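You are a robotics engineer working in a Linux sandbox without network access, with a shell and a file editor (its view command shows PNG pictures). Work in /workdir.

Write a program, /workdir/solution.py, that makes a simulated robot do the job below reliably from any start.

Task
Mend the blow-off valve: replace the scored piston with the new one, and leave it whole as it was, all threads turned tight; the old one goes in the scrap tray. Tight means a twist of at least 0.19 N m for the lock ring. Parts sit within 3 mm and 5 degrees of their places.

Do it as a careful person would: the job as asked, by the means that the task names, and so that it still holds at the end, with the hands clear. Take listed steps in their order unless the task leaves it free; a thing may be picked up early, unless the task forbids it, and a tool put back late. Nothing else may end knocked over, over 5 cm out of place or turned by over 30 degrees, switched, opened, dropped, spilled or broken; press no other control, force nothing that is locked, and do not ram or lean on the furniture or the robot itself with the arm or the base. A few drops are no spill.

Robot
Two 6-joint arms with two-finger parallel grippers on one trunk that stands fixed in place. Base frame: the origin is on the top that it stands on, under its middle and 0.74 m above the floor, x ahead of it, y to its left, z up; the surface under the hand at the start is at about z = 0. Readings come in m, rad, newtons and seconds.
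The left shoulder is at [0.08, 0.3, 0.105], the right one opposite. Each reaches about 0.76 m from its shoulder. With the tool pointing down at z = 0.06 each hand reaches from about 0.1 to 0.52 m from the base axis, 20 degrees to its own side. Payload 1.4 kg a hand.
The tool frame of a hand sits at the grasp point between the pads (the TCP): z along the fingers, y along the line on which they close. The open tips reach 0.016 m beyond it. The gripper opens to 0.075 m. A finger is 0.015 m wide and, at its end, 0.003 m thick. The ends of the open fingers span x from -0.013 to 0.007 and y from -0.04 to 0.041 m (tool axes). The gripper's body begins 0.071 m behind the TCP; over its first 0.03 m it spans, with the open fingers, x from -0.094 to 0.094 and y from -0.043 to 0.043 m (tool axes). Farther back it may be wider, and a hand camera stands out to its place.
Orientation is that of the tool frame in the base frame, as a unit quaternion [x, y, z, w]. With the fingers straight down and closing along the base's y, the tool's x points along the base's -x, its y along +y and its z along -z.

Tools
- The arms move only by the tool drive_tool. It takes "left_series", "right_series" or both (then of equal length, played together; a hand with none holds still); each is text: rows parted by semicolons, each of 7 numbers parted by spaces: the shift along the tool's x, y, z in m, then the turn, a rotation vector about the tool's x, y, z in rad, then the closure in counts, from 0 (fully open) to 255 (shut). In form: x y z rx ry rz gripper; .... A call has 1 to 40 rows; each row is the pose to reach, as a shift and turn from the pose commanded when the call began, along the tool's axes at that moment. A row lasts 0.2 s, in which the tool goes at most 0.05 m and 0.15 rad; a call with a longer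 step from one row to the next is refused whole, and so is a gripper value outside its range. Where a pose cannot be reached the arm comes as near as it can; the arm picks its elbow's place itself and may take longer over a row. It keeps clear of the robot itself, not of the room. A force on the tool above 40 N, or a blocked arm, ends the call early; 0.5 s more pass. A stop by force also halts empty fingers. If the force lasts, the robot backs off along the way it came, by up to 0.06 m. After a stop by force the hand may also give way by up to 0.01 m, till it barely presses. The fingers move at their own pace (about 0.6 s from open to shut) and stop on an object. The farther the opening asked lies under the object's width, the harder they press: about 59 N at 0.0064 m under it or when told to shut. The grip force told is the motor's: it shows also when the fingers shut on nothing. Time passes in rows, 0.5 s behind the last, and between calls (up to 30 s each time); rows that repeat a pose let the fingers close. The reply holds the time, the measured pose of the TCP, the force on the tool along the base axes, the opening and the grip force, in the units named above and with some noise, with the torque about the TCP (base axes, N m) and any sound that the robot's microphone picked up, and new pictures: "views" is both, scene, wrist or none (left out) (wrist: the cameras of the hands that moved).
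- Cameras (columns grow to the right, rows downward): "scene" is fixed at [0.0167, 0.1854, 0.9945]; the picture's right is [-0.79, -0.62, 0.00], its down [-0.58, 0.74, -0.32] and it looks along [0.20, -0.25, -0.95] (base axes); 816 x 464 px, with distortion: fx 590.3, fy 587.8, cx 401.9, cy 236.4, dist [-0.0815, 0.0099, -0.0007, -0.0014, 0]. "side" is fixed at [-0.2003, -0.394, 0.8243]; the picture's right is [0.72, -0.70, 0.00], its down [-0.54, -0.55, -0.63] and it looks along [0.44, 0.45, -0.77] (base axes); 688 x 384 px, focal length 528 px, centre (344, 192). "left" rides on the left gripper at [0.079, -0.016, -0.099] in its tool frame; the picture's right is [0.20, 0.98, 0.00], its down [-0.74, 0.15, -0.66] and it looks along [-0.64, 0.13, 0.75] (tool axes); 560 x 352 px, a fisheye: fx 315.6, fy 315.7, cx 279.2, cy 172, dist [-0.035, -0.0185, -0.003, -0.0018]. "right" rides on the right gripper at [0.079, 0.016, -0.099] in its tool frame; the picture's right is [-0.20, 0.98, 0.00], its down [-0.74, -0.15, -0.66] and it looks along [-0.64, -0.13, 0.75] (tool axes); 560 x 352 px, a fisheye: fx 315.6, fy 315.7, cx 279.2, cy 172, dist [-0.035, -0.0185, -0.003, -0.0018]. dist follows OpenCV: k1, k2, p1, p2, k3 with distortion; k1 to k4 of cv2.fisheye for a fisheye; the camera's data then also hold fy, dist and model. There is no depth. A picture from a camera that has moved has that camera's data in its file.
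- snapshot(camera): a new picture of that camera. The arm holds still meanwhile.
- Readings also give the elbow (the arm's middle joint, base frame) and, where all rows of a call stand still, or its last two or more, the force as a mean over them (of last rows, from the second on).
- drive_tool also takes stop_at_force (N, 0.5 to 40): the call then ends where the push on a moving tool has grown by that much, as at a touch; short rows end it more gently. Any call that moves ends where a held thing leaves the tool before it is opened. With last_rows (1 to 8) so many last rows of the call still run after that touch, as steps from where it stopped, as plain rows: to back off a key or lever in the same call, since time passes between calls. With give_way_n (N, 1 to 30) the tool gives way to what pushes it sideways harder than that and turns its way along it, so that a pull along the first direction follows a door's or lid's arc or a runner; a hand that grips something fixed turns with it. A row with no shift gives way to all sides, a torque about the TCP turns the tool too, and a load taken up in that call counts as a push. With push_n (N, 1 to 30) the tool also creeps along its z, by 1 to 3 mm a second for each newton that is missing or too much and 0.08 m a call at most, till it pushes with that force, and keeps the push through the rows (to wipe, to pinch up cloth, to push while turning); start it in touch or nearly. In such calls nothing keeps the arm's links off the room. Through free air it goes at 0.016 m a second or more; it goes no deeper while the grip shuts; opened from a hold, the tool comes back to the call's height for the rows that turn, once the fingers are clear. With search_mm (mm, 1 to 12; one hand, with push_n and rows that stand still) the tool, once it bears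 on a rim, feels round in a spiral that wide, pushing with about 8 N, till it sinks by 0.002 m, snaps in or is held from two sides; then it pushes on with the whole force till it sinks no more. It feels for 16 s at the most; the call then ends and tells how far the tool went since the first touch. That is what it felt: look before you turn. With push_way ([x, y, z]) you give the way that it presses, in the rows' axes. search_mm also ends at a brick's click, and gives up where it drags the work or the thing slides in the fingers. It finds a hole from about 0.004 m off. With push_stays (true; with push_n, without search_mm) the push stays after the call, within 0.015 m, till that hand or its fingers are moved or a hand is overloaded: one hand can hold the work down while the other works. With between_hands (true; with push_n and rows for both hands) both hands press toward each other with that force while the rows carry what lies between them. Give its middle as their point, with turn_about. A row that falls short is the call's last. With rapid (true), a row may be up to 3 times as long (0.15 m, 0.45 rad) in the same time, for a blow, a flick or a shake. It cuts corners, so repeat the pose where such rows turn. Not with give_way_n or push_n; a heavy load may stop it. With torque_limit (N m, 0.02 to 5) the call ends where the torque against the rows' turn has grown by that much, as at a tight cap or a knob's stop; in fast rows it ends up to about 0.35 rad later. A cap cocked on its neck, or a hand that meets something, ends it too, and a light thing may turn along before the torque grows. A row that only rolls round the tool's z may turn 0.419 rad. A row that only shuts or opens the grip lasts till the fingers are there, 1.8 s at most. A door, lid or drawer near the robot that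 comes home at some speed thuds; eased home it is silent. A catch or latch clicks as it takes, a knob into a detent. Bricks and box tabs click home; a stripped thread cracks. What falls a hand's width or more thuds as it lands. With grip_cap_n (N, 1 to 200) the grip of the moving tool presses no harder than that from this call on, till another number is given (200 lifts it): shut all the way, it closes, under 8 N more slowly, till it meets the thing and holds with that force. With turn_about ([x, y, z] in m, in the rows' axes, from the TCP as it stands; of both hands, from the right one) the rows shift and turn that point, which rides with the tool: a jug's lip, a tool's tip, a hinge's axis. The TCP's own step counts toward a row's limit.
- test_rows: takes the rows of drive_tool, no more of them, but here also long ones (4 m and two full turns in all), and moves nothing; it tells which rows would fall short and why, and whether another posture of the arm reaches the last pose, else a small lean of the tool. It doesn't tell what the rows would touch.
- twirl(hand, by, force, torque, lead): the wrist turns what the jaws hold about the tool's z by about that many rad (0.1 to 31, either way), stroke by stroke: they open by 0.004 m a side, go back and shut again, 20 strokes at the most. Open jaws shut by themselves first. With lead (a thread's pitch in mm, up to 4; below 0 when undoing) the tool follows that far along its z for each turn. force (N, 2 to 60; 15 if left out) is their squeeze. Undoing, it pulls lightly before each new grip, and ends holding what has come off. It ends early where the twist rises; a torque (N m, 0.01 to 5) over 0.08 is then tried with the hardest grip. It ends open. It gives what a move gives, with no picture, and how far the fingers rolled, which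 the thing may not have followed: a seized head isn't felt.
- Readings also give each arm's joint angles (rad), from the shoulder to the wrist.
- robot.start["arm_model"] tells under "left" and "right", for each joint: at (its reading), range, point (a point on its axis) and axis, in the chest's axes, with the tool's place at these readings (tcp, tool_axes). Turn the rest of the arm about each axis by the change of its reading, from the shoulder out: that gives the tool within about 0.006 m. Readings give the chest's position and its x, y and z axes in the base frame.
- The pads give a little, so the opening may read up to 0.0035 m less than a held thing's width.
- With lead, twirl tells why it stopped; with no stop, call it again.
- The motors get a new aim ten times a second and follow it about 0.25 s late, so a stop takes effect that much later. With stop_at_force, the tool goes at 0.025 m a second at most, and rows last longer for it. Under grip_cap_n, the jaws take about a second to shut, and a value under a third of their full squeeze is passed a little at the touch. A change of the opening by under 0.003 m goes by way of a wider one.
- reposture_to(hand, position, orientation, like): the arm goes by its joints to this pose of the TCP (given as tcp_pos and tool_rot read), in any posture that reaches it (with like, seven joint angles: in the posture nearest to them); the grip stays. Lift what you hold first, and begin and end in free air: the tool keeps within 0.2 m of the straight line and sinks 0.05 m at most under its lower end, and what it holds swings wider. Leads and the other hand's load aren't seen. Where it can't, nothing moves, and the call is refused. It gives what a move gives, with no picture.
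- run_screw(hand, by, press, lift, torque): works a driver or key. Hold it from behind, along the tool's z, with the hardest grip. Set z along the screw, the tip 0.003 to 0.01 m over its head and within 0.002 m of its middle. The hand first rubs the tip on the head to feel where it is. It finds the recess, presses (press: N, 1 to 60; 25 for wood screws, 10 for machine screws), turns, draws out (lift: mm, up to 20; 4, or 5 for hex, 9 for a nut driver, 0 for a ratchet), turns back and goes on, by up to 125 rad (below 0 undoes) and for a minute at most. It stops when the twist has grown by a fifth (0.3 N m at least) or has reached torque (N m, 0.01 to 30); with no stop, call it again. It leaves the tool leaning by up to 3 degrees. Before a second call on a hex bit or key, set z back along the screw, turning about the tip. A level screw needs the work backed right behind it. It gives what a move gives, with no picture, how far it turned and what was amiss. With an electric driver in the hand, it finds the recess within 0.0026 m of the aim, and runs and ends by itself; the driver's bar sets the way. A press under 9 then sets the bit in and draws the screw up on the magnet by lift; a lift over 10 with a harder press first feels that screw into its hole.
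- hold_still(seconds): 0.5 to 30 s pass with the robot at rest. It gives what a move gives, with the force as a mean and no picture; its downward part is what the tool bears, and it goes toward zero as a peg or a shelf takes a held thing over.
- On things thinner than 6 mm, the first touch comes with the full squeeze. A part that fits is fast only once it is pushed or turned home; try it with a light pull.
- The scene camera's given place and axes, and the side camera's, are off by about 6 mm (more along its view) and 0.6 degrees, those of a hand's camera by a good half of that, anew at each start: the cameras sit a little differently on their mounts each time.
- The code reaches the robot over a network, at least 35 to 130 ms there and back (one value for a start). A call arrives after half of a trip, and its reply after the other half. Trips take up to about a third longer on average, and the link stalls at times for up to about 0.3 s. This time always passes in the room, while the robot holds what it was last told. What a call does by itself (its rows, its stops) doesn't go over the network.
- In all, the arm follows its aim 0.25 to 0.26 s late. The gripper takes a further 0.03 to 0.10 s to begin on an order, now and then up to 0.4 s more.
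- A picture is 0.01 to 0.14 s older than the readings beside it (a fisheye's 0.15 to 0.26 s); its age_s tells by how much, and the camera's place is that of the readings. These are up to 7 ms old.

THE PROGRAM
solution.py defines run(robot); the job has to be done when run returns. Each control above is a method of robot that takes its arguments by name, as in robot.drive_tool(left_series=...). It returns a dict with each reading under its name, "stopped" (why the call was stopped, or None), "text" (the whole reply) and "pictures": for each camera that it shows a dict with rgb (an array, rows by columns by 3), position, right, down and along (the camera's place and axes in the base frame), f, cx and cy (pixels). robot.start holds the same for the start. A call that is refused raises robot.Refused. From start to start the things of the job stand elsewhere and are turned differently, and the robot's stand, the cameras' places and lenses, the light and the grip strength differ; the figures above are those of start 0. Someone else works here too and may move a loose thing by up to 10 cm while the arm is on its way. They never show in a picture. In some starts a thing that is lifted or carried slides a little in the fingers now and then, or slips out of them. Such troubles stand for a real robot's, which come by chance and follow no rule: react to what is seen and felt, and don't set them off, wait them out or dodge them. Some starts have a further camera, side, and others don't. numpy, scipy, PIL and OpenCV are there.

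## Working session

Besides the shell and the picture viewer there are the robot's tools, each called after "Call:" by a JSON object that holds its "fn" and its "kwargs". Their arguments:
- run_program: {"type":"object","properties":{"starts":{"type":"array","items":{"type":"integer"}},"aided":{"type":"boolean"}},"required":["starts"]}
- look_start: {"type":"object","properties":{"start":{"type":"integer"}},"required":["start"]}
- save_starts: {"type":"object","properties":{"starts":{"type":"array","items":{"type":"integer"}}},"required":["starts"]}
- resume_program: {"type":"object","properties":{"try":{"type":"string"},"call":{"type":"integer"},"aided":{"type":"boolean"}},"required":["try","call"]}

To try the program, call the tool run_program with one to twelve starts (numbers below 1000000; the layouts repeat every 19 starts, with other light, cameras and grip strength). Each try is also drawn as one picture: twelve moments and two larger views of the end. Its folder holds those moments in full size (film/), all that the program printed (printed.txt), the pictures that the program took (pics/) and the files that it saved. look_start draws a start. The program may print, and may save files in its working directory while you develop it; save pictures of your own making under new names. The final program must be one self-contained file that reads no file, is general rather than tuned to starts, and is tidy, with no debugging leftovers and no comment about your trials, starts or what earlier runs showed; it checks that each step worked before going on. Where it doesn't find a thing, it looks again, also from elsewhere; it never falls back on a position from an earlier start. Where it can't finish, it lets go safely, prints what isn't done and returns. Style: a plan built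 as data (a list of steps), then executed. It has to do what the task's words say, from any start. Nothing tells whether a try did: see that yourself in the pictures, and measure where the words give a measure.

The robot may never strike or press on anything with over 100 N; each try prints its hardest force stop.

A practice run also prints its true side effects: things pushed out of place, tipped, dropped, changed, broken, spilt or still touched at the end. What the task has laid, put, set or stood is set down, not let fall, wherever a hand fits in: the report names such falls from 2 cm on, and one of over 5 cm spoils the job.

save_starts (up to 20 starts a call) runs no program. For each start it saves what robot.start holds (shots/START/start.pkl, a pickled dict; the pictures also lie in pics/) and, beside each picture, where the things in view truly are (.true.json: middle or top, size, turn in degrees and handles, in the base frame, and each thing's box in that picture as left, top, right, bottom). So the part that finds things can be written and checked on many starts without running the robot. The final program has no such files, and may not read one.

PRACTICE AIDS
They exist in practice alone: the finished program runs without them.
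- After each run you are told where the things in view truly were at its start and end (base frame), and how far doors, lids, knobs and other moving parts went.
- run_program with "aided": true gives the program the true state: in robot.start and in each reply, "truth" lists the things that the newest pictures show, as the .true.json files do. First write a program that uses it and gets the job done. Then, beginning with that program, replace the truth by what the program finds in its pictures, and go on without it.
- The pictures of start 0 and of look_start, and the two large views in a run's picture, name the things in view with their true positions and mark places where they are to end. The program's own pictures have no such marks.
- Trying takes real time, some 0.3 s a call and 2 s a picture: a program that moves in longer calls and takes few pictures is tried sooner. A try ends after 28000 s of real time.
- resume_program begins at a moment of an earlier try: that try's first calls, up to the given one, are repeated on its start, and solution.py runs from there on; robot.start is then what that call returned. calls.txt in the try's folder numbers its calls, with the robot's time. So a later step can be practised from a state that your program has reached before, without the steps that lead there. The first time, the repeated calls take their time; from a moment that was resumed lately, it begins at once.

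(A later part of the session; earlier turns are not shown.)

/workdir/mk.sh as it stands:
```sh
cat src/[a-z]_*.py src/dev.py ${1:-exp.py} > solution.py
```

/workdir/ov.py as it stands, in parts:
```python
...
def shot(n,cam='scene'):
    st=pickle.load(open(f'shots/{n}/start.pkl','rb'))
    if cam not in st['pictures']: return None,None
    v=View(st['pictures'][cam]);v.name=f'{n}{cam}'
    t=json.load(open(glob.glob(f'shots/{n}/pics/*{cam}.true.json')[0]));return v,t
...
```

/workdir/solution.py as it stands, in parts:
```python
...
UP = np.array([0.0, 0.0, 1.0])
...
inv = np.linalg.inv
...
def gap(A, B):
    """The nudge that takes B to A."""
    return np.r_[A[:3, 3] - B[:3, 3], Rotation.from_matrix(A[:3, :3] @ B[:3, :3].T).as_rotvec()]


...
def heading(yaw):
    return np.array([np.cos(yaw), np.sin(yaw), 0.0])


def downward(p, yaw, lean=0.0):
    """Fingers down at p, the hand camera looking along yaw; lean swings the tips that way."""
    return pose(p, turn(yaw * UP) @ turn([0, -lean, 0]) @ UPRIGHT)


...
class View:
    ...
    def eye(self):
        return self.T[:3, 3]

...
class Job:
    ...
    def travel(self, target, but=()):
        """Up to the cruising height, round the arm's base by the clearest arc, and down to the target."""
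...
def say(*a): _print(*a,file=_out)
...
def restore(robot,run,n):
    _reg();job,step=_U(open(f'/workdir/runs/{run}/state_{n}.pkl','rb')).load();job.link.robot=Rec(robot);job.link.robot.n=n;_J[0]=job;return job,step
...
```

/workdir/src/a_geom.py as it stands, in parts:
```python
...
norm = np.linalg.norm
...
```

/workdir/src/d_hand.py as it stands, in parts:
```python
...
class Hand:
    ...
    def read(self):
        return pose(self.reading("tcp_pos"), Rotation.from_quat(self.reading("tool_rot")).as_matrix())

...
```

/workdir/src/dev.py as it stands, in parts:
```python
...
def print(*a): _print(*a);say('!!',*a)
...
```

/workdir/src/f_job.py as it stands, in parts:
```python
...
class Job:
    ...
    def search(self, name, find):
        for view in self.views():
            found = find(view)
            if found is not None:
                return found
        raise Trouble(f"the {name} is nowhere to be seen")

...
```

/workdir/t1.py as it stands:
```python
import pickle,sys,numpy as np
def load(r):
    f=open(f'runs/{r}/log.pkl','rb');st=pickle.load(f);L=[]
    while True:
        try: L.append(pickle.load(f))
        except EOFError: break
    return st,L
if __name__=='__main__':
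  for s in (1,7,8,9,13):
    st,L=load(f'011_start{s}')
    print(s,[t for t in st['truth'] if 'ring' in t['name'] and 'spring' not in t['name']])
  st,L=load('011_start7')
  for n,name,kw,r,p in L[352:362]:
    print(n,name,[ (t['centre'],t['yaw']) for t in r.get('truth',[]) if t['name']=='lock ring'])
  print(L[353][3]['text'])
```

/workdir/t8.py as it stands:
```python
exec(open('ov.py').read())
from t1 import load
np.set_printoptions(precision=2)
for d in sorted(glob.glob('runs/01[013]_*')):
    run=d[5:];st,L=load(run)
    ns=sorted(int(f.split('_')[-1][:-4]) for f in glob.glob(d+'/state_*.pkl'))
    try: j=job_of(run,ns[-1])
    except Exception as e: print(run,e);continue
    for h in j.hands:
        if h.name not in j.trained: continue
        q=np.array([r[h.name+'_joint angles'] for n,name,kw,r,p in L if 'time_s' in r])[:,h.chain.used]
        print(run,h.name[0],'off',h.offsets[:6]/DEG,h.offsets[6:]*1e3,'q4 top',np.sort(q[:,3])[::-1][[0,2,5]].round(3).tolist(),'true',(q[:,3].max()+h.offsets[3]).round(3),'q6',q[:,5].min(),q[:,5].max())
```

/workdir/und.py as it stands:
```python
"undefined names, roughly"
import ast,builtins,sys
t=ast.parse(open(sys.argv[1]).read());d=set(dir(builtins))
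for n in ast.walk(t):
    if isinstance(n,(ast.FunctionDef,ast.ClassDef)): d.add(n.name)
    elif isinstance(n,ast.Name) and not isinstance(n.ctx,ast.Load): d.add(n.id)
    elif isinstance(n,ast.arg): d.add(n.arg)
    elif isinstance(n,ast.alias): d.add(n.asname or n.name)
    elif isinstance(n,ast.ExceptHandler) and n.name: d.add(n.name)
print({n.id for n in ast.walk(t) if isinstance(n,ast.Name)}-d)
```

```bash
cd /workdir && python3 ev.py '013_start3' | tail -40; grep -n "!!" runs/013_start3/out.txt; grep -n -A150 "== 9 put_on" runs/013_start3/out.txt | cut -c1-190
```

```text
   013_start3 95 t209 in hand valve dome (array([-11. ,  10. ,   2.9]), 0) -> [-9.6 11.3 22.8] 3 z 0.125
   013_start3 296 t560 in hand piston spring (array([ 4. , 16.3, 39.3]), 0) -> [ 3.7 16.4 31.7] 0 z 0.072
   013_start3 312 313 t584 DROP valve dome [0.235, 0.161, 0.052] 0 -> [0.227, 0.151, 0.031] 0 | tcp [0.2548, 0.1159, 0.1554] [0.1388, -0.5324, 0.1533]
   013_start3 313 STOP stopped in row 8 (left hand): the held thing left the tool; the commanded pose i
   013_start3 329 t619 in hand valve dome (array([ 2. , 13.8,  0.1]), 0) -> [-10.    9.9   7.1] 1 z 0.144
   013_start3 332 t627 in hand valve dome (array([-9.4,  9.7,  7.5]), 1) -> [2.7 8.8 4.6] 1 z 0.073
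174:!! lay_aside (dome): the dome slid in the fingers
410:!! put_on (new piston): the new piston does not sit in its place
477:!! put_on (new piston): the new piston does not stand where it should
623:!! put_on (dome): stopped in row 8 (left hand): the held thing left the tool; the commanded pose is now the measured one
684:!! put_on (dome): the dome slid in the fingers
600:== 9 put_on dome real 1139 cpu 33
601--- pick_up dome left
602-#302 21 t570 l [-93.9 138.7 109. ] tilt [-0.  -0.1] roll 0 F [0.6, 0.2, -0.5] Tz -0.03 w 49.7 0.0
603-#303 1 t571 l [-93.9 138.6 109.1] tilt [-0.2 -0.2] roll 0 F [0.2, -0.5, -0.3] Tz 0.0 w 58.8 0.1
604-      fit dome 0.71 [ 0.9 -0.3 -0.8 -0.1 -0.2  0. ] at [246.7 169.9  -2. ]
605-      found dome [246.7 169.9  -2. ]
606-      truth valve dome [234 160  31] y-154 t0
607-#305 2 t572 l [-93.9 138.6 109.1] tilt [-0.2 -0.2] roll 0 F [-0.5, 0.2, 0.6] Tz 0.01 w 58.8 0.1
608-#306 8 t575 l [-80.6 131.6  85.9] tilt [-0. -0.] roll -0 F [-0.7, 0.5, -2.0] Tz 0.01 w 58.8 0.1
609-      fit dome 0.71 [ 0.1  0.7 -0.   0.2 -0.3  0. ] at [246.8 170.6  -2. ]
610-      found dome [246.8 170.6  -2. ]
611-      truth valve dome [234 160  31] y-154 t0
612-#308 10 t578 l [-80.9 132.5  31.1] tilt [-0.1  0.1] roll -0 F [0.4, 0.0, -0.8] Tz 0.01 w 58.8 0.1
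613-      fit dome 0.72 [-0.8 -0.4  0.5 -0.1 -0.4  0. ] at [246.  170.2  -1.6]
614-      found dome [246.  170.2  -1.6]
615-      truth valve dome [234 160  31] y-154 t0
616--- grip dome
617-#310 1 {'grip_cap_n': 35} t580 l [-80.8 132.1  30.8] tilt [-0.1  0.1] roll -0 F [-0.4, 0.9, -0.4] Tz 0.01 w 35.9 29.8
618-      truth valve dome [235 161  31] y-154 t0
619-      fit dome 0.79 [-0.2  0.4  0.5 -0.6 -0.   0. ] at [-1.5  0.4 32.9]
620-      hold [-1.5  0.4 32.9] lean 0.2
621-#312 4 t581 l [-81.  131.7  52.3] tilt [-0.2  0.2] roll -0 F [1.3, -0.3, -2.5] Tz -0.02 w 35.9 29.8 part [-79.7 131.3  19.4]
622-   # 313 drive_tool STOP stopped in row 8 (left hand): the held thing left the tool; the commanded pose is now the measured one
623-!! put_on (dome): stopped in row 8 (left hand): the held thing left the tool; the commanded pose is now the measured one
624--- recover dome
625--- free_hand
626-#314 1 t585 l [-54.3  98.6 155. ] tilt [ 0.4 -0.4] roll 18 F [0.7, -2.5, 1.0] Tz 0.03 w 35.1 0.1
627--- locate dome
628--- park
629-#315 40 t593 l [-182.2  485.4  158.7] tilt [-1.4 -0.5] roll -2 F [0.2, 2.1, 1.6] Tz 0.07 w 35.1 0.1
630-#316 4 t595 l [-182.8  484.8  157.1] tilt [-0.4  0. ] roll -0 F [0.0, 0.7, 1.5] Tz 0.02 w 35.1 0.0
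631-      fit dome 0.47 [ 4.6 -9.2 -0.4  0.7 -0.2 -0. ] at [ 473.9 -137.8   -0.4]
632-      colour dome 0.48 0.75
633-      fit dome 0.47 [ 4.8 12.2 -0.5 -0.7  0.2  0. ] at [475.6 -93.9  -0.5]
634-      colour dome 0.59 0.52
635-      fit dome 0.40 [ 7.3 -1.   0.1  0.6 -0.  -0. ] at [479.7 -84.6   0.1]
636-      colour dome 0.43 0.75
637-      fit dome 0.27 [22.5  7.2 -0.2  0.2  0.1  0. ] at [ 152.3 -710.1   -0.2]
638-      colour dome 0.59 0.68
639-      fit dome 0.56 [ 15.6 -16.1   0.4  -0.2  -0.1  -0. ] at [492.   -6.8   0.4]
640-      colour dome 0.50 0.84
641-      fit dome 0.14 [12.4 12.8 -0.1  0.2  0.2 -0. ] at [ 161.2 -573.5   -0.1]
642-      colour dome 0.32 0.47
643-      fit dome 0.51 [25.8  9.9  0.7  0.4  0.1 -0. ] at [322.5  34.9   0.7]
644-      colour dome 0.21 0.54
645-      fit dome 0.52 [11.  -9.5  0.2 -0.2  0.   0. ] at [323.3  62.6   0.2]
646-      colour dome 0.46 0.09
647-      fit dome 0.66 [ 9.7  1.2 -0.4  0.4 -0.   0. ] at [238.2 159.6  -0.4]
648-      colour dome 0.85 0.00
649-      fit dome 0.47 [-11.6   7.4   0.1  -0.3   0.   -0. ] at [44.1 17.3  0.1]
650-      colour dome 0.14 0.15
651-      fit dome 0.16 [-5.2  8.   0.2 -0.3 -0.1  0. ] at [130.6 428.    0.2]
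652-      colour dome 0.45 0.12
653-      fit dome 0.25 [13.8  0.4  0.3 -0.   1.4 -0. ] at [ 53.  376.9   0.3]
654-      colour dome 0.61 0.35
655-      found dome [238.2 159.6  -0.4]
656-      truth valve dome [227 151  31] y-158 t0
657--- pick_up dome left
658--- park
659-#318 29 t604 l [-101.2  129.9  109.7] tilt [ 0. -0.] roll 0 F [-0.9, 0.5, -0.1] Tz -0.02 w 35.1 0.2
660-#319 1 t604 l [-100.9  130.1  109.7] tilt [ 0. -0.] roll -0 F [-0.7, -0.2, -0.4] Tz 0.03 w 58.0 0.1
661-      fit dome 0.69 [ 2.4  1.9 -1.7 -0.  -0.4  0. ] at [240.6 161.5  -2.1]
662-      found dome [240.6 161.5  -2.1]
663-      truth valve dome [227 151  31] y-158 t0
664-#321 2 t606 l [-100.9  130.2  109.7] tilt [ 0. -0.] roll -0 F [-0.7, -0.1, 0.6] Tz 0.01 w 58.0 0.0
665-#322 8 t608 l [-86.3 123.3  85.5] tilt [0.  0.1] roll -1 F [0.8, -1.6, 0.4] Tz 0.03 w 58.0 0.1
666-      fit dome 0.72 [-0.8 -0.6  0.  -0.3 -0.3  0. ] at [239.8 161.   -2.1]
667-      found dome [239.8 161.   -2.1]
668-      truth valve dome [227 151  31] y-158 t0
669-#324 10 t611 l [-88.3 122.4  30.9] tilt [-0.1 -0. ] roll -1 F [-3.0, 3.3, -1.5] Tz 0.08 w 58.0 0.1
670-      fit dome 0.70 [-1.5 -0.2  0.8 -0.  -0.4  0. ] at [238.3 160.7  -1.3]
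671-      found dome [238.3 160.7  -1.3]
672-      truth valve dome [227 151  31] y-158 t0
673--- grip dome
674-#326 1 {'grip_cap_n': 35} t613 l [-88.2 122.2  30.9] tilt [-0.2 -0.1] roll -0 F [-0.1, 1.6, -0.4] Tz 0.02 w 35.9 30.0
675-      truth valve dome [227 152  31] y-159 t0
676-      fit dome 0.77 [-0.4  0.4  0.4 -0.5 -0.2 -0. ] at [-1.1  0.4 32.6]
677-      hold [-1.1  0.4 32.6] lean 0.2
678-#328 4 t614 l [-88.8 122.9  54. ] tilt [-0.3  0. ] roll -0 F [-0.2, 0.5, -2.4] Tz 0.0 w 35.9 30.1 part [-87.8 122.5  21.4]
679-#329 19 t619 l [ -2.   -0.4 148.6] tilt [-0.3 -0.2] roll 69 F [-7.5, 8.2, -6.3] Tz -0.08 w 35.9 29.5 part [ -1.2   0.3 116.1]
680-      truth valve dome [312  30 144] y-99 t1
681-      fit dome 0.39 [-0.8 -0.2  0.8  0.1  1.1 -0. ] at [-1.9  0.1 33.3]
682-      hold [ 0.2  0.1 38.6] lean -0.8
683-      fit valve 0.79 [ 0.9 -1.3 -0.3 -0.2 -0.1 -0.1] at 
684-!! put_on (dome): the dome slid in the fingers
685--- recover dome
686--- free_hand
687-#331 2 t622 l [ -2.1   0.8 149.3] tilt [-0.3  0. ] roll 69 F [-0.7, 0.4, -0.9] Tz -0.04 w 35.9 30.0 part [ -2.6   0.8 110.7]
688--- set_down
689-#332 19 t627 l [ -5.8 144.8  77.1] tilt [ 0.7 -0.4] roll 0 F [-1.4, 0.6, -1.8] Tz 0.05 w 35.9 29.4 part [ -5.5 144.7  38.5]
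690-      truth valve dome [308 173  73] y-147 t1
691-      fit dome 0.76 [-0.3  0.4  0.5 -0.5  0.2 -0. ] at [-0.   0.5 39.1]
692-      hold [-0.   0.5 39.1] lean -1.0
693-#334 6 t629 l [ -5.6 144.5  48.6] tilt [ 1.  -1.1] roll 0 F [0.2, -0.2, 0.7] Tz -0.01 w 35.9 29.4 part [ -4.8 144.2   9.5]
694--- touch_down
695-#335 7 t631 l [ -7.5 144.9  37.8] tilt [ 0.7 -1.1] roll 0 F [-1.4, 1.0, -0.6] Tz -0.01 w 35.9 29.4 part [ -6.7 144.6  -1.3]
696-#336 7 t633 l [ -6.5 145.1  36.2] tilt [ 1.  -1.3] roll 0 F [-0.2, 0.0, 1.4] Tz -0.05 w 35.9 30.3 part [ -5.6 144.7  -2.9]
697-#337 2 t634 l [ -7.4 144.7  36.5] tilt [ 0.8 -1.3] roll 0 F [1.3, 0.0, -0.4] Tz 0.0 w 35.9 30.2 part [ -6.6 144.3  -2.6]
698--- release
699-#338 1 t635 l [ -7.4 144.9  36.5] tilt [ 0.8 -1.3] roll 0 F [-0.3, 0.5, 0.8] Tz 0.0 w 58.8 0.1
700-#339 7 t637 l [ -8.4 145.7 101. ] tilt [-0.2 -0.4] roll 0 F [0.3, 0.4, -1.0] Tz -0.01 w 58.8 0.2
701-      fit dome 0.64 [-1.   0.8 -0.1  0.7 -0.3 -0. ] at [318.9 184.8  -2.7]
702-      found dome [318.9 184.8  -2.7]
703-      truth valve dome [307 173  31] y-148 t0
704--- pick_up dome left
705-#341 11 t641 l [-22.  151.6 108.4] tilt [-0.  -0.2] roll 0 F [-1.6, 1.5, -0.4] Tz -0.01 w 58.8 0.1
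706-#342 1 t642 l [-21.9 151.6 108.4] tilt [-0.  -0.2] roll 0 F [-1.1, 1.0, -0.6] Tz -0.01 w 58.8 0.1
707-      fit dome 0.69 [ 0.8  0.3 -0.4  0.5 -0.4  0. ] at [319.7 185.1  -3. ]
708-      found dome [319.7 185.1  -3. ]
709-      truth valve dome [307 173  31] y-148 t0
710-#344 2 t643 l [-21.9 151.5 108.4] tilt [-0.  -0.2] roll 0 F [0.1, -0.1, 0.5] Tz 0.01 w 58.8 0.0
711-#345 8 t646 l [ -7.4 145.9  85.2] tilt [0.  0.1] roll 0 F [0.0, -0.3, -0.2] Tz -0.01 w 58.8 0.1
712-      fit dome 0.69 [-0.6 -0.5 -0.1  0.8 -0.2 -0. ] at [319.1 184.6  -3.1]
713-      found dome [319.1 184.6  -3.1]
714-      truth valve dome [307 173  31] y-148 t0
715-#347 10 t648 l [ -9.1 145.6  30.2] tilt [-0.1 -0.3] roll -0 F [-0.3, -0.2, -0.1] Tz 0.02 w 58.8 0.1
716-      fit dome 0.70 [-1.   0.5  1.1  0.3 -0.3  0. ] at [318.1 185.1  -2. ]
717-      found dome [318.1 185.1  -2. ]
718-      truth valve dome [307 173  31] y-148 t0
719--- grip dome
720-#349 1 {'grip_cap_n': 35} t650 l [ -9.1 145.4  30.2] tilt [-0.1 -0.3] roll -0 F [-0.2, -0.2, -0.1] Tz -0.04 w 35.9 30.7
721-      truth valve dome [307 173  31] y-148 t0
722-      fit dome 0.75 [-0.2  0.4  0.2 -0.6 -0.1  0. ] at [-0.9  0.4 32.4]
723-      hold [-0.9  0.4 32.4] lean -0.0
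724-#351 4 t652 l [ -9.2 145.5  51.3] tilt [-0.2  0.2] roll -0 F [1.0, 1.1, -1.4] Tz -0.01 w 35.9 29.8 part [ -8.3 145.6  18.9]
725-#352 17 t656 l [ -0.5  -1.2 146.9] tilt [ 0.1 -0.3] roll 52 F [0.7, -0.3, -1.0] Tz 0.01 w 35.9 30.6 part [  0.4  -0.8 114.5]
726-      truth valve dome [314  28 148] y-117 t0
727-      fit dome 0.74 [-0.4  0.3  0.6 -0.4  0.1 -0. ] at [-1.4  0.7 33. ]
728-      hold [-1.4  0.7 33. ] lean -0.1
729-      fit valve 0.82 [ 0.5  0.9 -0.3 -0.   0.1  0.3] at 
730--- lower_in dome
731-#354 6 t658 l [ -1.3   0.2 137.2] tilt [ 0.4 -0.9] roll 51 F [-1.6, 2.7, -2.5] Tz -0.04 w 35.9 30.2 part [  0.2   0.5 104.2]
732-      truth valve dome [315  30 138] y-117 t0
733-      fit dome 0.74 [-0.2  0.2  0.3 -0.4  0.1  0. ] at [-1.2  0.6 32.8]
734-      hold [-1.2  0.6 32.8] lean -0.1
735-      fit valve 0.81 [-0.6 -0.6 -0.1 -0.1 -0.1 -0.1] at 
736-#356 6 t660 l [ -0.6  -0.5 138.2] tilt [ 0.3 -1. ] roll 52 F [3.2, -2.8, 1.5] Tz -0.03 w 35.9 30.5 part [  0.7  -0.4 105.4]
737-      truth valve dome [314  29 138] y-116 t1
738-      fit dome 0.74 [-0.2  0.2  0.2 -0.4  0.1  0. ] at [-1.1  0.6 32.7]
739-      hold [-1.1  0.6 32.7] lean -0.1
740-      fit valve 0.82 [0.7 0.3 0.4 0.1 0.  0.1] at 
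741-#358 9 t663 l [-1.6 -0.  99.8] tilt [ 0.2 -1.2] roll 52 F [1.7, -0.7, -0.5] Tz -0.01 w 35.9 30.2 part [-0.4  0.1 67.1]
742-      truth valve dome [314  29 100] y-116 t0
743-      fit dome 0.73 [-0.2  0.2  0.3 -0.2  0.1  0. ] at [-1.1  0.6 32.7]
744-      hold [-1.1  0.6 32.7] lean -0.1
745-      fit valve 0.79 [-0.6  0.1 -0.2 -0.2  0.   0. ] at 
746--- touch_down
747-#360 8 t666 l [-0.6  0.5 89. ] tilt [ 0.5 -0.8] roll 51 F [1.6, -1.3, 0.8] Tz -0.01 w 35.9 30.9 part [ 0.7  0.7 56.2]
748-#361 7 t668 l [-1.7 -0.2 87. ] tilt [ 0.5 -1.1] roll 51 F [-4.5, 4.2, -1.3] Tz -0.02 w 35.9 30.3 part [-0.4 -0.1 54.2]
749-#362 2 t669 l [-1.2  0.5 87.6] tilt [ 0.4 -1.1] roll 51 F [-0.5, 1.5, -0.1] Tz 0.0 w 35.9 30.1 part [ 0.   0.6 54.8]
750-      truth valve dome [315  30  88] y-116 t1
```

```bash
cd /workdir && grep -n -A42 "== 6 put_on" runs/013_start10/out.txt | cut -c1-190; python3 - <<'E'
from t1 import load
st,L=load('013_start10')
import numpy as np
print(st['arm_model']['left'])
c=0
for n,name,kw,r,p in L:
    for l in r['text'].split('\n'):
        if 'out of reach' in l and c<8: c+=1;print(n,l,r['left_tcp_pos'],r['left_joint angles'])
E
```

```text
280:== 6 put_on new piston real 607 cpu 16
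281--- pick_up new piston left
282-#164 40 t318 l [-100.4   45.7  156.6] tilt [ 0.1 -0.2] roll 42 F [1.7, -2.2, 1.4] Tz -0.05 w 33.0 0.1
283-#165 21 t323 l [-186.9  151.9  111.4] tilt [ 0.5 -0.2] roll 78 F [0.4, -1.3, 0.9] Tz 0.02 w 33.0 0.0
284-#166 1 t324 l [-186.9  151.9  111.4] tilt [ 0.5 -0.2] roll 78 F [0.3, -0.3, 1.2] Tz 0.01 w 33.0 0.1
285-      fit scored piston 0.82 [-2.2  2.9  1.1  0.9 -0.2  0. ] at [135.9 242.4   0.7]
286-      found new piston [135.9 242.4   0.7]
287-      truth new piston [140 243  27] y153 t0
288-#168 2 t325 l [-187.3  151.1  111. ] tilt [ 0.4 -0.1] roll 78 F [0.1, 1.9, -0.6] Tz -0.02 w 33.0 0.1
289-#169 8 t326 l [-182.4  158.1   92.6] tilt [0.2 0.1] roll 73 F [-1.5, -0.9, 1.0] Tz 0.01 w 33.0 0.2
290-#170 6 t327 l [-182.6  157.9   91.9] tilt [0.2 0.1] roll 73 F [-1.1, -0.6, 1.2] Tz 0.03 w 33.0 0.1
291-#171 6 t328 l [-182.6  157.9   91.9] tilt [0.2 0.1] roll 73 F [-1.3, -1.4, 1.1] Tz 0.01 w 33.0 0.0
292-      fit scored piston 0.79 [ 0.  -0.2 -0.   0.8 -0.3  0. ] at [135.9 242.2   0.7]
293-      found new piston [135.9 242.2   0.7]
294-      truth new piston [140 243  27] y153 t0
295-#173 2 t329 l [-185.1  155.9   97.6] tilt [-0.1  0. ] roll 75 F [2.5, 2.9, -1.6] Tz -0.03 w 33.0 0.0
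296-#174 7 t330 l [-182.6  157.1   93.5] tilt [ 0.2 -0. ] roll 74 F [-2.0, -0.9, 0.2] Tz 0.03 w 33.0 0.0
297-#175 6 t332 l [-181.3  158.1   89.6] tilt [-0.4  0. ] roll 73 F [-0.9, -0.6, -0.8] Tz -0.05 w 33.0 0.0
298-#176 6 t333 l [-180.7  158.5   89.1] tilt [-0.4 -0.1] roll 72 F [0.5, -1.3, 1.6] Tz 0.04 w 33.0 0.0
299-      fit scored piston 0.81 [-0.4  0.1  0.3  0.7 -0.4  0. ] at [135.5 242.3   1. ]
300-      found new piston [135.5 242.3   1. ]
301-      truth new piston [140 243  27] y153 t0
302-#178 8 t334 l [-180.7  158.5   89.1] tilt [-0.4 -0.1] roll 72 F [0.5, 0.2, 0.9] Tz 0.04 w 33.0 0.0
303-#179 6 t335 l [-180.7  158.5   89.1] tilt [-0.4 -0.1] roll 72 F [-0.6, -1.0, 0.9] Tz -0.02 w 33.0 0.0
304-#180 6 t335 l [-180.8  158.5   89. ] tilt [-0.4 -0.1] roll 72 F [0.1, -1.2, 0.4] Tz -0.01 w 33.0 0.0
305-      fit scored piston 0.82 [ 0.1 -0.1  0.   0.7 -0.4  0. ] at [135.5 242.3   1. ]
306-      found new piston [135.5 242.3   1. ]
307-      truth new piston [140 243  27] y153 t0
308-#182 6 t337 l [-180.7  158.5   89. ] tilt [-0.4 -0.1] roll 72 F [-0.5, -1.3, 0.6] Tz -0.01 w 33.0 0.2
309-#183 6 t337 l [-180.7  158.6   89. ] tilt [-0.4 -0.1] roll 72 F [0.7, -0.6, 0.3] Tz 0.0 w 33.0 0.0
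310-#184 6 t338 l [-180.8  158.6   89. ] tilt [-0.4 -0.1] roll 72 F [-0.1, -0.8, -0.2] Tz 0.01 w 33.0 0.1
311-      fit scored piston 0.82 [-0.1  0.1  0.1  0.7 -0.3  0. ] at [135.4 242.4   1.1]
312-      found new piston [135.4 242.4   1.1]
313-      truth new piston [140 243  27] y153 t0
314-#186 6 t339 l [-180.8  158.6   89. ] tilt [-0.4 -0.1] roll 72 F [0.0, -0.7, 0.4] Tz 0.01 w 33.0 0.1
315-#187 6 t340 l [-180.8  158.6   89. ] tilt [-0.4 -0.1] roll 72 F [0.2, -0.6, 1.1] Tz 0.02 w 33.0 0.0
316-#188 6 t341 l [-180.8  158.6   88.9] tilt [-0.4 -0.1] roll 72 F [0.2, -1.6, -0.1] Tz -0.03 w 33.0 0.1
317-      fit scored piston 0.81 [-0.  -0.1  0.1  0.7 -0.4  0. ] at [135.4 242.3   1.2]
318-      found new piston [135.4 242.3   1.2]
319-      truth new piston [140 243  27] y153 t0
320-#190 6 t342 l [-180.8  158.6   88.9] tilt [-0.4 -0.1] roll 72 F [0.8, -0.3, 0.7] Tz 0.03 w 33.0 0.0
321-#191 6 t343 l [-180.8  158.6   88.9] tilt [-0.4 -0.1] roll 72 F [-0.5, -0.7, 0.6] Tz -0.01 w 33.0 0.1
322-#192 6 t344 l [-180.8  158.6   88.9] tilt [-0.4 -0.1] roll 72 F [0.0, -0.2, 0.8] Tz 0.0 w 33.0 0.0
{'at': [0.00663, 0.45117, 0.0, 1.31353, 1.39574, 1.56661, 0.00698], 'range': [[-2.58309, 3.01942], [-1.53589, 2.05949], [0.0, 0.0], [0.03491, 3.05433], [-1.53589, 1.53589], [0.03491, 3.10669], [-2.05949, 2.05949]], 'point': [[0.06, 0.3, -0.0409], [0.08, 0.2998, 0.0], [0.08, 0.2998, 0.0], [0.1951, 0.2991, 0.2376], [0.4471, 0.2974, 0.2493], [0.4852, 0.2972, 0.1746], [0.445, 0.2973, 0.14]], 'axis': [[0.0, 0.0, -1.0], [0.0066, 1.0, 0.0], [0.0, 0.0, 0.0], [0.0066, 1.0, 0.0], [0.0066, 1.0, 0.0], [0.9998, -0.0066, -0.0188], [0.0188, 0.0041, 0.9998]], 'slides': [False, False, False, False, False, False, False], 'tcp': [0.3985, 0.2968, 0.0099], 'tool_axes': [[-0.9998, -0.0005, 0.0189], [-0.0005, 1.0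, -0.0041], [-0.0188, -0.0041, -0.9998]]}
169 left hand out of reach, approached as far as the arm can: row 3 (row 3: the arm would meet the robot's body; short by 0.014 m and 0.0 rad) [0.1327, 0.2332, 0.0925] [0.342, -0.681, 0.0, 2.4, 1.363, 1.541, 0.878]
170 left hand out of reach, approached as far as the arm can: row 1 (row 1: the arm would meet the robot's body; short by 0.004 m and 0.0 rad) [0.1325, 0.2331, 0.0918] [0.34, -0.681, 0.0, 2.405, 1.361, 1.541, 0.876]
171 left hand out of reach, approached as far as the arm can: row 1 (row 1: the arm would meet the robot's body; short by 0.004 m and 0.0 rad) [0.1325, 0.2331, 0.0918] [0.34, -0.681, 0.0, 2.405, 1.361, 1.541, 0.876]
174 left hand out of reach, approached as far as the arm can: row 2 (row 2: the arm would meet the robot's body; short by 0.007 m and 0.0 rad) [0.1324, 0.2322, 0.0935] [0.347, -0.681, 0.0, 2.398, 1.367, 1.541, 0.885]
176 left hand out of reach, approached as far as the arm can: row 3 (row 3: the arm would meet the robot's body; short by 0.004 m and 0.035 rad) [0.1345, 0.2338, 0.0889] [0.326, -0.665, 0.0, 2.41, 1.347, 1.538, 0.862]
178 left hand out of reach, approached as far as the arm can: row 1 (row 1: the arm would meet the robot's body; short by 0.012 m and 0.0 rad) [0.1345, 0.2338, 0.0889] [0.326, -0.665, 0.0, 2.41, 1.347, 1.538, 0.86]
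179 left hand out of reach, approached as far as the arm can: row 1 (row 1: the arm would meet the robot's body; short by 0.004 m and 0.0 rad) [0.1345, 0.2338, 0.0889] [0.326, -0.665, 0.0, 2.41, 1.347, 1.538, 0.86]
180 left hand out of reach, approached as far as the arm can: row 1 (row 1: the arm would meet the robot's body; short by 0.004 m and 0.0 rad) [0.1345, 0.2338, 0.0888] [0.326, -0.665, 0.0, 2.41, 1.347, 1.538, 0.86]
```

```bash
cd /workdir && python3 t8.py 2>&1 | cut -c1-170; python3 - <<'E'
from t1 import load
for s in 14,15:
  st,L=load(f'013_start{s}')
  c=0
  for n,name,kw,r,p in L:
    for l in r['text'].split('\n'):
        if 'out of reach' in l and c<3: c+=1;print(n,l,r[l.split()[0]+'_tcp_pos'],r[l.split()[0]+'_joint angles'])
print(L[5][3]['text'])
E
```

```text
010_start0 list index out of range
010_start11 list index out of range
010_start16 list index out of range
010_start5 list index out of range
011_start0 l off [-1.47  0.46 -0.03  2.15 -2.25  1.87] [ 7.22 -6.8  -0.88] q4 top [1.461, 1.459, 1.436] true 1.499 q6 -0.993 0.009
011_start0 r off [ 0.05  0.47  0.2  -1.68  2.91  2.4 ] [-6.25 -6.55  3.96] q4 top [1.466, 1.464, 1.459] true 1.437 q6 -1.321 1.63
011_start1 l off [ 0.22  1.45  0.54  4.92 -0.11 -1.75] [11.7  14.07  1.22] q4 top [1.475, 1.459, 1.438] true 1.561 q6 -1.155 1.323
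011_start10 l off [0.14 0.31 0.16 2.46 1.88 0.86] [ 4.68 -2.48  1.1 ] q4 top [1.491, 1.447, 1.438] true 1.534 q6 -1.703 1.262
011_start13 l off [-0.57  0.86  0.41  1.58 -2.61  0.96] [12.01 18.36  3.4 ] q4 top [1.468, 1.442, 1.435] true 1.496 q6 -1.199 1.302
011_start3 l off [-0.3  -0.06  0.66  3.35  0.2  -1.6 ] [27.75  8.34 -0.28] q4 top [1.477, 1.456, 1.436] true 1.535 q6 -1.196 1.379
011_start3 r off [-0.15 -0.01 -0.03 -0.27  0.47  4.14] [8.42 8.94 2.07] q4 top [1.515, 1.494, 1.477] true 1.51 q6 -1.773 0.894
011_start7 l off [-0.21  0.55  0.27 -2.29  0.6  -1.56] [-17.77  -3.92   5.51] q4 top [1.485, 1.464, 1.454] true 1.445 q6 -1.389 1.382
011_start8 l off [ 0.89  0.6   0.56  0.91  3.31 -3.13] [  5.09 -19.94   3.93] q4 top [1.463, 1.435, 1.431] true 1.479 q6 -1.244 1.452
011_start9 l off [-0.68  0.06 -0.03 -2.84 -0.56  1.33] [-21.74  12.53   1.05] q4 top [1.499, 1.497, 1.48] true 1.45 q6 -1.751 0.902
011_start9 r off [ 0.39  0.53  0.61 -0.97  1.51  3.44] [-6.06 13.44  6.5 ] q4 top [1.473, 1.468, 1.464] true 1.456 q6 -1.798 1.185
013_start10 l off [0.04 0.4  0.01 2.59 1.86 0.75] [ 4.48 -2.72  0.91] q4 top [1.531, 1.529, 1.527] true 1.576 q6 -1.707 2.056
013_start11 l off [-0.37  0.27  0.33 -0.98 -0.84 -0.2 ] [ 6.22 17.33  3.23] q4 top [1.503, 1.48, 1.466] true 1.486 q6 -1.237 1.435
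013_start11 r off [-0.28  0.01 -0.03 -2.78 -0.57  1.1 ] [-4.13 13.45  2.66] q4 top [1.504, 1.491, 1.484] true 1.455 q6 -1.382 1.197
013_start12 l off [ 0.58  0.03  0.14 -2.43  1.68  2.41] [-2.11 -1.24  2.16] q4 top [1.518, 1.506, 1.503] true 1.476 q6 -1.745 1.653
013_start12 r off [-0.51  0.04  0.01  0.59  2.27  3.76] [ 2.56  2.27 -2.27] q4 top [1.511, 1.504, 1.463] true 1.521 q6 -1.026 1.641
013_start14 r off [-0.09  0.38 -0.11 -5.81 -0.34 -0.24] [-27.6    2.44   3.82] q4 top [1.531, 1.525, 1.525] true 1.43 q6 -1.763 1.239
013_start15 l off [-0.1   0.41  0.32  6.16  0.83  0.13] [30.72 -3.45 -2.44] q4 top [1.51, 1.496, 1.459] true 1.618 q6 -1.18 1.339
013_start16 l off [-0.49 -0.03  0.01 -0.29  2.05  1.98] [ 9.47 -0.37  0.2 ] q4 top [1.45, 1.443, 1.443] true 1.445 q6 -0.97 0.935
013_start16 r off [ 0.71  0.66 -0.5  -3.85  1.18 -5.07] [1.22 5.09 6.41] q4 top [1.508, 1.504, 1.489] true 1.441 q6 -1.613 1.384
013_start17 l off [0.45 0.31 0.42 1.59 0.23 1.88] [14.84 12.16  0.98] q4 top [1.503, 1.47, 1.44] true 1.531 q6 -1.269 1.717
013_start18 l off [ 0.83  0.04  0.04 -0.53  1.42  4.04] [-5.66 -6.31  1.12] q4 top [1.471, 1.463, 1.45] true 1.462 q6 -1.384 1.192
013_start2 r off [ 0.38  0.39  0.8  -0.86 -0.22 -1.14] [-0.22 -2.65  5.53] q4 top [1.503, 1.503, 1.47] true 1.488 q6 -1.37 1.297
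013_start3 l off [-0.57  0.28  0.34  3.19  0.1  -1.95] [25.07  8.75  0.62] q4 top [1.492, 1.487, 1.47] true 1.548 q6 -1.21 1.485
013_start3 r off [-0.27 -0.06  0.06 -0.31  0.53  4.07] [7.52 9.55 2.16] q4 top [1.511, 1.496, 1.468] true 1.506 q6 -1.775 0.89
013_start4 l off [ 1.32  0.33 -0.24 -3.26  2.97 -2.11] [-19.64  10.67   2.79] q4 top [1.513, 1.51, 1.51] true 1.456 q6 -1.693 1.312
013_start4 r off [ 0.69 -0.24  0.04 -2.46  4.04  2.68] [-20.96  15.8   -0.03] q4 top [1.518, 1.499, 1.499] true 1.475 q6 -1.815 0.85
013_start6 l off [ 0.35 -0.04  0.51  1.31  3.21  0.79] [ 3.48 -8.15  0.57] q4 top [1.452, 1.443, 1.44] true 1.475 q6 -1.33 1.26
013_start6 r off [-0.65  0.33  0.    0.47 -0.52 -1.97] [-2.64 -1.86 -0.78] q4 top [1.504, 1.497, 1.47] true 1.512 q6 -1.403 1.314
164 right hand out of reach, approached as far as the arm can: row 28 (row 28: joint 4 at its end (1 is at the shoulder); short by 0.007 m and 0.087 rad) [0.2548, -0.2125, 0.1549] [0.45, 0.049, 0.0, 1.682, 1.524, 1.578, -0.113]
171 right hand out of reach, approached as far as the arm can: row 4 (row 4: joint 4 at its end (1 is at the shoulder); short by 0.004 m and 0.0 rad) [0.2528, -0.2154, 0.1538] [0.442, 0.045, 0.0, 1.693, 1.525, 1.578, -0.099]
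172 right hand out of reach, approached as far as the arm can: row 1 (row 1: joint 4 at its end (1 is at the shoulder); short by 0.008 m and 0.017 rad) [0.2521, -0.2148, 0.1549] [0.445, 0.038, 0.0, 1.695, 1.525, 1.578, -0.105]
154 left hand out of reach, approached as far as the arm can: row 11 (row 11: joint 4 at its end (1 is at the shoulder); short by 0.01 m and 0.035 rad) [0.3196, -0.0308, 0.1618] [0.901, 0.588, 0.0, 0.895, 1.415, 1.571, 0.051]
159 left hand out of reach, approached as far as the arm can: row 12 (row 12: joint 4 at its end (1 is at the shoulder); short by 0.005 m and 0.0 rad) [0.3272, -0.0195, 0.1659] [0.869, 0.567, 0.0, 0.913, 1.415, 1.573, 0.047]
161 left hand out of reach, approached as far as the arm can: row 2 (row 2: joint 4 at its end (1 is at the shoulder); short by 0.005 m and 0.0 rad) [0.3261, -0.0176, 0.1652] [0.869, 0.564, 0.0, 0.92, 1.419, 1.571, 0.045]
taken
```

```bash
cd /workdir && cat > exp10.py <<'E'
@guarded
def run(robot):
    job,step=restore(robot,'013_start10',163)
    hand=job.hands[0];job.hand=hand
    b=-0.7
    job.travel(downward(hand.base+0.2*heading(b)+0.11*UP,b))
    first=True
    for lean in 0,-0.15,-0.3:
      for z in 0.049,0.08,0.11:
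        for roll in 0,0.3,0.6,0.9,1.3,-0.3,-0.6,-0.9,-1.3:
            rs=np.arange(0.2,0.055,-0.005)
            poses=[downward(hand.base+r*heading(b)+z*UP,b+roll,lean) for r in rs]
            rows=';'.join(' '.join('%.5f'%x for x in gap(inv(hand.aim)@T,np.eye(4)))+' 100' for T in poses)
            r=robot.test_rows(left_series=rows)
            if first: say(r);first=False
            say(lean,z,roll,r['text'][:200].replace('\n',' | '))
E
sh mk.sh exp10.py; python3 und.py solution.py
```

```text
set()
```

Call:
{"fn": "resume_program", "kwargs": {"try": "013_start10", "call": 163, "aided": true}}

```text
start 10: the program ran to its end; ended at 323 s after 82 calls; force stops 0; side effects: none; picture: runs/014_start10/film.png
truly, at the start (base frame, m): new piston middle [0.14, 0.243, 0.027], turned 153.0 degrees; valve dome middle [0.315, 0.08, 0.088], turned -90.0 degrees; lock ring middle [0.315, 0.08, 0.062], turned -90.0 degrees; scrap top [0.3, -0.11, 0.004], turned -90.0 degrees; scrap tray middle [0.3, -0.11, 0.015], turned -90.0 degrees; leaflet middle [0.544, 0.092, 0.133], turned -95.0 degrees; aerosol can middle [0.73, -0.48, 0.098], turned -76.0 degrees
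truly, at the end (base frame, m): new piston middle [0.14, 0.243, 0.027], turned 153.0 degrees; piston spring middle [0.187, -0.008, 0.016], turned -116.0 degrees; spring seat middle [0.205, 0.171, 0.008], turned -92.0 degrees; valve dome middle [0.31, 0.228, 0.031], turned -65.0 degrees; lock ring middle [0.173, 0.08, 0.01], turned -175.0 degrees; scored piston middle [0.3, -0.104, 0.031], turned 148.0 degrees; scrap top [0.3, -0.11, 0.004], turned -90.0 degrees; scrap tray middle [0.3, -0.11, 0.015], turned -90.0 degrees; leaflet middle [0.544, 0.092, 0.133], turned -95.0 degrees
```

```bash
cd /workdir && cut -c1-330 runs/014_start10/out.txt | head -40
```

```text
#164 36 t316 l [-98.9  91.2 111.3] tilt [ 0.3 -0.3] roll 0 F [0.6, 0.3, -0.6] Tz -0.04 w 33.0 0.0
{'stopped': None, 'text': "left hand would fall short: row 11, 12, 13, 14, 15, 16, 17, 18, 19, 20, 21, 22, 23, 24, 25, 26, 27, 28, 29, 30 (row 11: the arm would meet the robot's body; short by 0.004 m and 0.0 rad; no clear posture reaches the last pose from here)", 'left hand would fall short': "row 11, 12, 13, 14, 15, 16, 17, 1
0 0.049 0 left hand would fall short: row 11, 12, 13, 14, 15, 16, 17, 18, 19, 20, 21, 22, 23, 24, 25, 26, 27, 28, 29, 30 (row 11: the arm would meet the robot's body; short by 0.004 m and 0.0 rad; no clear post
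0 0.049 0.3 left hand would fall short: row 20, 21, 22, 23, 24, 25, 26, 27, 28, 29, 30 (row 20: the arm would meet the robot's body; short by 0.007 m and 0.0 rad; no clear posture reaches the last pose from here)
0 0.049 0.6 left hand would fall short: row 24, 25, 26, 27, 28, 29, 30 (row 24: the arm would meet the robot's body; short by 0.006 m and 0.0 rad; no clear posture reaches the last pose from here)
0 0.049 0.9 left hand would fall short: row 22, 23, 24, 25, 26, 27, 28, 29, 30 (row 22: the arm would meet the robot's body; short by 0.007 m and 0.0 rad; no clear posture reaches the last pose from here)
0 0.049 1.3 left hand would fall short: row 20, 21, 22, 23, 24, 25, 26, 27, 28, 29, 30 (row 20: the arm would meet the robot's body; short by 0.006 m and 0.0 rad; no clear posture reaches the last pose from here)
0 0.049 -0.3 left hand would fall short: row 11, 12, 13, 14, 15, 16, 17, 18, 19, 20, 21, 22, 23, 24, 25, 26, 27, 28, 29, 30 (row 11: the arm would meet the robot's body; short by 0.005 m and 0.0 rad; no clear post
0 0.049 -0.6 left hand would fall short: row 14, 15, 16, 17, 18, 19, 20, 21, 22, 23, 24, 25, 26, 27, 28, 29, 30 (row 14: the arm would meet the robot's body; short by 0.007 m and 0.0 rad; no clear posture reaches 
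0 0.049 -0.9 left hand would fall short: row 22, 23, 24, 25, 26, 27, 28, 29, 30 (row 22: the arm would meet the robot's body; short by 0.008 m and 0.0 rad; no clear posture reaches the last pose from here)
0 0.049 -1.3 left hand would fall short: row 20, 21, 22, 23, 24, 25, 26, 27, 28, 29, 30 (row 20: the arm would meet the robot's body; short by 0.006 m and 0.0 rad; no clear posture reaches the last pose from here)
0 0.08 0 left hand would fall short: row 17, 18, 19, 20, 21, 22, 23, 24, 25, 26, 27, 28, 29, 30 (row 17: the arm would meet the robot's body; short by 0.007 m and 0.0 rad; no clear posture reaches the last pos
0 0.08 0.3 left hand would fall short: row 26, 27, 28, 29, 30 (row 26: the arm would meet the robot's body; short by 0.006 m and 0.0 rad; no clear posture reaches the last pose from here)
0 0.08 0.6 left hand would fall short: row 24, 25, 26, 27, 28, 29, 30 (row 24: the arm would meet the robot's body; short by 0.004 m and 0.0 rad; no clear posture reaches the last pose from here)
0 0.08 0.9 left hand would fall short: row 23, 24, 25, 26, 27, 28, 29, 30 (row 23: the arm would meet the robot's body; short by 0.006 m and 0.0 rad; no clear posture reaches the last pose from here)
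0 0.08 1.3 left hand would fall short: row 22, 23, 24, 25, 26, 27, 28, 29, 30 (row 22: the arm would meet the robot's body; short by 0.006 m and 0.0 rad; no clear posture reaches the last pose from here)
0 0.08 -0.3 left hand would fall short: row 17, 18, 19, 20, 21, 22, 23, 24, 25, 26, 27, 28, 29, 30 (row 17: the arm would meet the robot's body; short by 0.007 m and 0.0 rad; no clear posture reaches the last pos
0 0.08 -0.6 left hand would fall short: row 19, 20, 21, 22, 23, 24, 25, 26, 27, 28, 29, 30 (row 19: the arm would meet the robot's body; short by 0.003 m and 0.0 rad; no clear posture reaches the last pose from h
0 0.08 -0.9 left hand would fall short: row 23, 24, 25, 26, 27, 28, 29, 30 (row 23: the arm would meet the robot's body; short by 0.006 m and 0.0 rad; no clear posture reaches the last pose from here)
0 0.08 -1.3 left hand would fall short: row 22, 23, 24, 25, 26, 27, 28, 29, 30 (row 22: the arm would meet the robot's body; short by 0.005 m and 0.0 rad; no clear posture reaches the last pose from here)
0 0.11 0 left hand would fall short: row 23, 24, 25, 26, 27, 28, 29, 30 (row 23: the arm would meet the robot's body; short by 0.006 m and 0.0 rad; no clear posture reaches the last pose from here)
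0 0.11 0.3 left hand would fall short: row 26, 27, 28, 29, 30 (row 26: the arm would meet the robot's body; short by 0.005 m and 0.0 rad; no clear posture reaches the last pose from here)
0 0.11 0.6 left hand would fall short: row 25, 26, 27, 28, 29, 30 (row 25: the arm would meet the robot's body; short by 0.006 m and 0.0 rad; no clear posture reaches the last pose from here)
0 0.11 0.9 left hand would fall short: row 24, 25, 26, 27, 28, 29, 30 (row 24: the arm would meet the robot's body; short by 0.005 m and 0.0 rad; no clear posture reaches the last pose from here)
0 0.11 1.3 left hand would fall short: row 24, 25, 26, 27, 28, 29, 30 (row 24: the arm would meet the robot's body; short by 0.006 m and 0.0 rad; no clear posture reaches the last pose from here)
0 0.11 -0.3 left hand would fall short: row 23, 24, 25, 26, 27, 28, 29, 30 (row 23: the arm would meet the robot's body; short by 0.005 m and 0.0 rad; no clear posture reaches the last pose from here)
0 0.11 -0.6 left hand would fall short: row 25, 26, 27, 28, 29, 30 (row 25: the arm would meet the robot's body; short by 0.006 m and 0.0 rad; no clear posture reaches the last pose from here)
0 0.11 -0.9 left hand would fall short: row 24, 25, 26, 27, 28, 29, 30 (row 24: the arm would meet the robot's body; short by 0.004 m and 0.0 rad; no clear posture reaches the last pose from here)
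0 0.11 -1.3 left hand would fall short: row 24, 25, 26, 27, 28, 29, 30 (row 24: the arm would meet the robot's body; short by 0.004 m and 0.0 rad; no clear posture reaches the last pose from here)
-0.15 0.049 0 left hand would fall short: row 15, 16, 17, 18, 19, 20, 21, 22, 23, 24, 25, 26, 27, 28, 29, 30 (row 15: the arm would meet the robot's body; short by 0.004 m and 0.0 rad; no clear posture reaches the 
-0.15 0.049 0.3 left hand would fall short: row 22, 23, 24, 25, 26, 27, 28, 29, 30 (row 22: the arm would meet the robot's body; short by 0.005 m and 0.0 rad; no clear posture reaches the last pose from here)
-0.15 0.049 0.6 left hand would fall short: row 26, 27, 28, 29, 30 (row 26: the arm would meet the robot's body; short by 0.007 m and 0.0 rad; no clear posture reaches the last pose from here)
-0.15 0.049 0.9 left hand would fall short: row 23, 24, 25, 26, 27, 28, 29, 30 (row 23: the arm would meet the robot's body; short by 0.005 m and 0.0 rad; no clear posture reaches the last pose from here)
-0.15 0.049 1.3 left hand would fall short: row 21, 22, 23, 24, 25, 26, 27, 28, 29, 30 (row 21: the arm would meet the robot's body; short by 0.007 m and 0.0 rad; no clear posture reaches the last pose from here)
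-0.15 0.049 -0.3 left hand would fall short: row 15, 16, 17, 18, 19, 20, 21, 22, 23, 24, 25, 26, 27, 28, 29, 30 (row 15: the arm would meet the robot's body; short by 0.008 m and 0.0 rad; no clear posture reaches the 
-0.15 0.049 -0.6 left hand would fall short: row 16, 17, 18, 19, 20, 21, 22, 23, 24, 25, 26, 27, 28, 29, 30 (row 16: the arm would meet the robot's body; short by 0.004 m and 0.0 rad; no clear posture reaches the last
-0.15 0.049 -0.9 left hand would fall short: row 21, 22, 23, 24, 25, 26, 27, 28, 29, 30 (row 21: the arm would meet the robot's body; short by 0.003 m and 0.0 rad; no clear posture reaches the last pose from here)
-0.15 0.049 -1.3 left hand would fall short: row 21, 22, 23, 24, 25, 26, 27, 28, 29, 30 (row 21: the arm would meet the robot's body; short by 0.006 m and 0.0 rad; no clear posture reaches the last pose from here)
-0.15 0.08 0 left hand would fall short: row 20, 21, 22, 23, 24, 25, 26, 27, 28, 29, 30 (row 20: the arm would meet the robot's body; short by 0.003 m and 0.0 rad; no clear posture reaches the last pose from here)
-0.15 0.08 0.3 left hand would fall short: row 27, 28, 29, 30 (row 27: the arm would meet the robot's body; short by 0.007 m and 0.0 rad; no clear posture reaches the last pose from here)
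```

```bash
cd /workdir && python3 - <<'E'
import re,collections
d=collections.defaultdict(dict)
for l in open('runs/014_start10/out.txt').read().split('\n')[2:]:
    if not l: continue
    a=l.split();m=re.search(r'row (\d+)',l)
    d[a[0],a[1]][float(a[2])]=(round(200-5*(int(m[1])-2)) if m else 0, 'J' if 'joint' in l else '')
for k,v in d.items(): print(k,' '.join('%4.1f:%3d%1s'%(r,*v[r]) for r in sorted(v)))
E
python3 - <<'E'
exec(open('/workdir/ov.py').read())
for n in range(19):
    v,t=shot(n)
    t={x['name']:x for x in (t if isinstance(t,list) else t.get('things',t))}
    p=np.array(t['new piston']['centre'] if 'centre' in t['new piston'] else t['new piston']['middle'])
    print(n,p,[round(norm(p[:2]-[.06,s*.3]),3) for s in (1,-1)])
E
```

```text
('0', '0.049') -1.3:110  -0.9:100  -0.6:140  -0.3:155   0.0:155   0.3:110   0.6: 90   0.9:100   1.3:110 
('0', '0.08') -1.3:100  -0.9: 95  -0.6:115  -0.3:125   0.0:125   0.3: 80   0.6: 90   0.9: 95   1.3:100 
('0', '0.11') -1.3: 90  -0.9: 90  -0.6: 85  -0.3: 95   0.0: 95   0.3: 80   0.6: 85   0.9: 90   1.3: 90 
('-0.15', '0.049') -1.3:105  -0.9:105  -0.6:130  -0.3:135   0.0:135   0.3:100   0.6: 80   0.9: 95   1.3:105 
('-0.15', '0.08') -1.3: 95  -0.9: 90  -0.6: 95  -0.3:110   0.0:110   0.3: 75   0.6: 85   0.9: 90   1.3:100 
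('-0.15', '0.11') -1.3: 85  -0.9: 90  -0.6: 85  -0.3: 85   0.0: 85   0.3: 80   0.6: 85   0.9: 90   1.3: 90 
('-0.3', '0.049') -1.3:105  -0.9:105  -0.6:115  -0.3:115   0.0:115   0.3: 90   0.6: 75   0.9: 85   1.3:100 
('-0.3', '0.08') -1.3: 95  -0.9: 85  -0.6: 95  -0.3:100   0.0: 95   0.3: 75   0.6: 80   0.9: 90   1.3: 95 
('-0.3', '0.11') -1.3: 85  -0.9: 85  -0.6: 85  -0.3: 85   0.0: 80   0.3: 85   0.6: 90   0.9: 90   1.3: 85 
0 [0.29 0.12 0.03] [np.float64(0.289), np.float64(0.482)]
1 [0.16 0.2  0.03] [np.float64(0.141), np.float64(0.512)]
2 [0.2  0.1  0.03] [np.float64(0.246), np.float64(0.421)]
3 [0.3  0.24 0.03] [np.float64(0.248), np.float64(0.589)]
4 [0.23 0.17 0.03] [np.float64(0.217), np.float64(0.495)]
5 [0.14 0.12 0.03] [np.float64(0.2), np.float64(0.426)]
6 [0.15 0.14 0.03] [np.float64(0.187), np.float64(0.445)]
7 [0.41 0.21 0.03] [np.float64(0.358), np.float64(0.621)]
8 [0.36 0.03 0.03] [np.float64(0.407), np.float64(0.447)]
9 [0.33 0.12 0.03] [np.float64(0.325), np.float64(0.496)]
10 [0.14 0.24 0.03] [np.float64(0.098), np.float64(0.549)]
11 [0.12 0.15 0.03] [np.float64(0.161), np.float64(0.455)]
12 [0.4  0.21 0.03] [np.float64(0.352), np.float64(0.616)]
13 [ 0.1  -0.02  0.03] [np.float64(0.321), np.float64(0.285)]
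14 [0.18 0.11 0.03] [np.float64(0.224), np.float64(0.43)]
15 [0.16 0.2  0.03] [np.float64(0.144), np.float64(0.505)]
16 [0.33 0.18 0.03] [np.float64(0.299), np.float64(0.551)]
17 [0.22 0.02 0.03] [np.float64(0.322), np.float64(0.359)]
18 [0.26 0.25 0.03] [np.float64(0.208), np.float64(0.582)]
```

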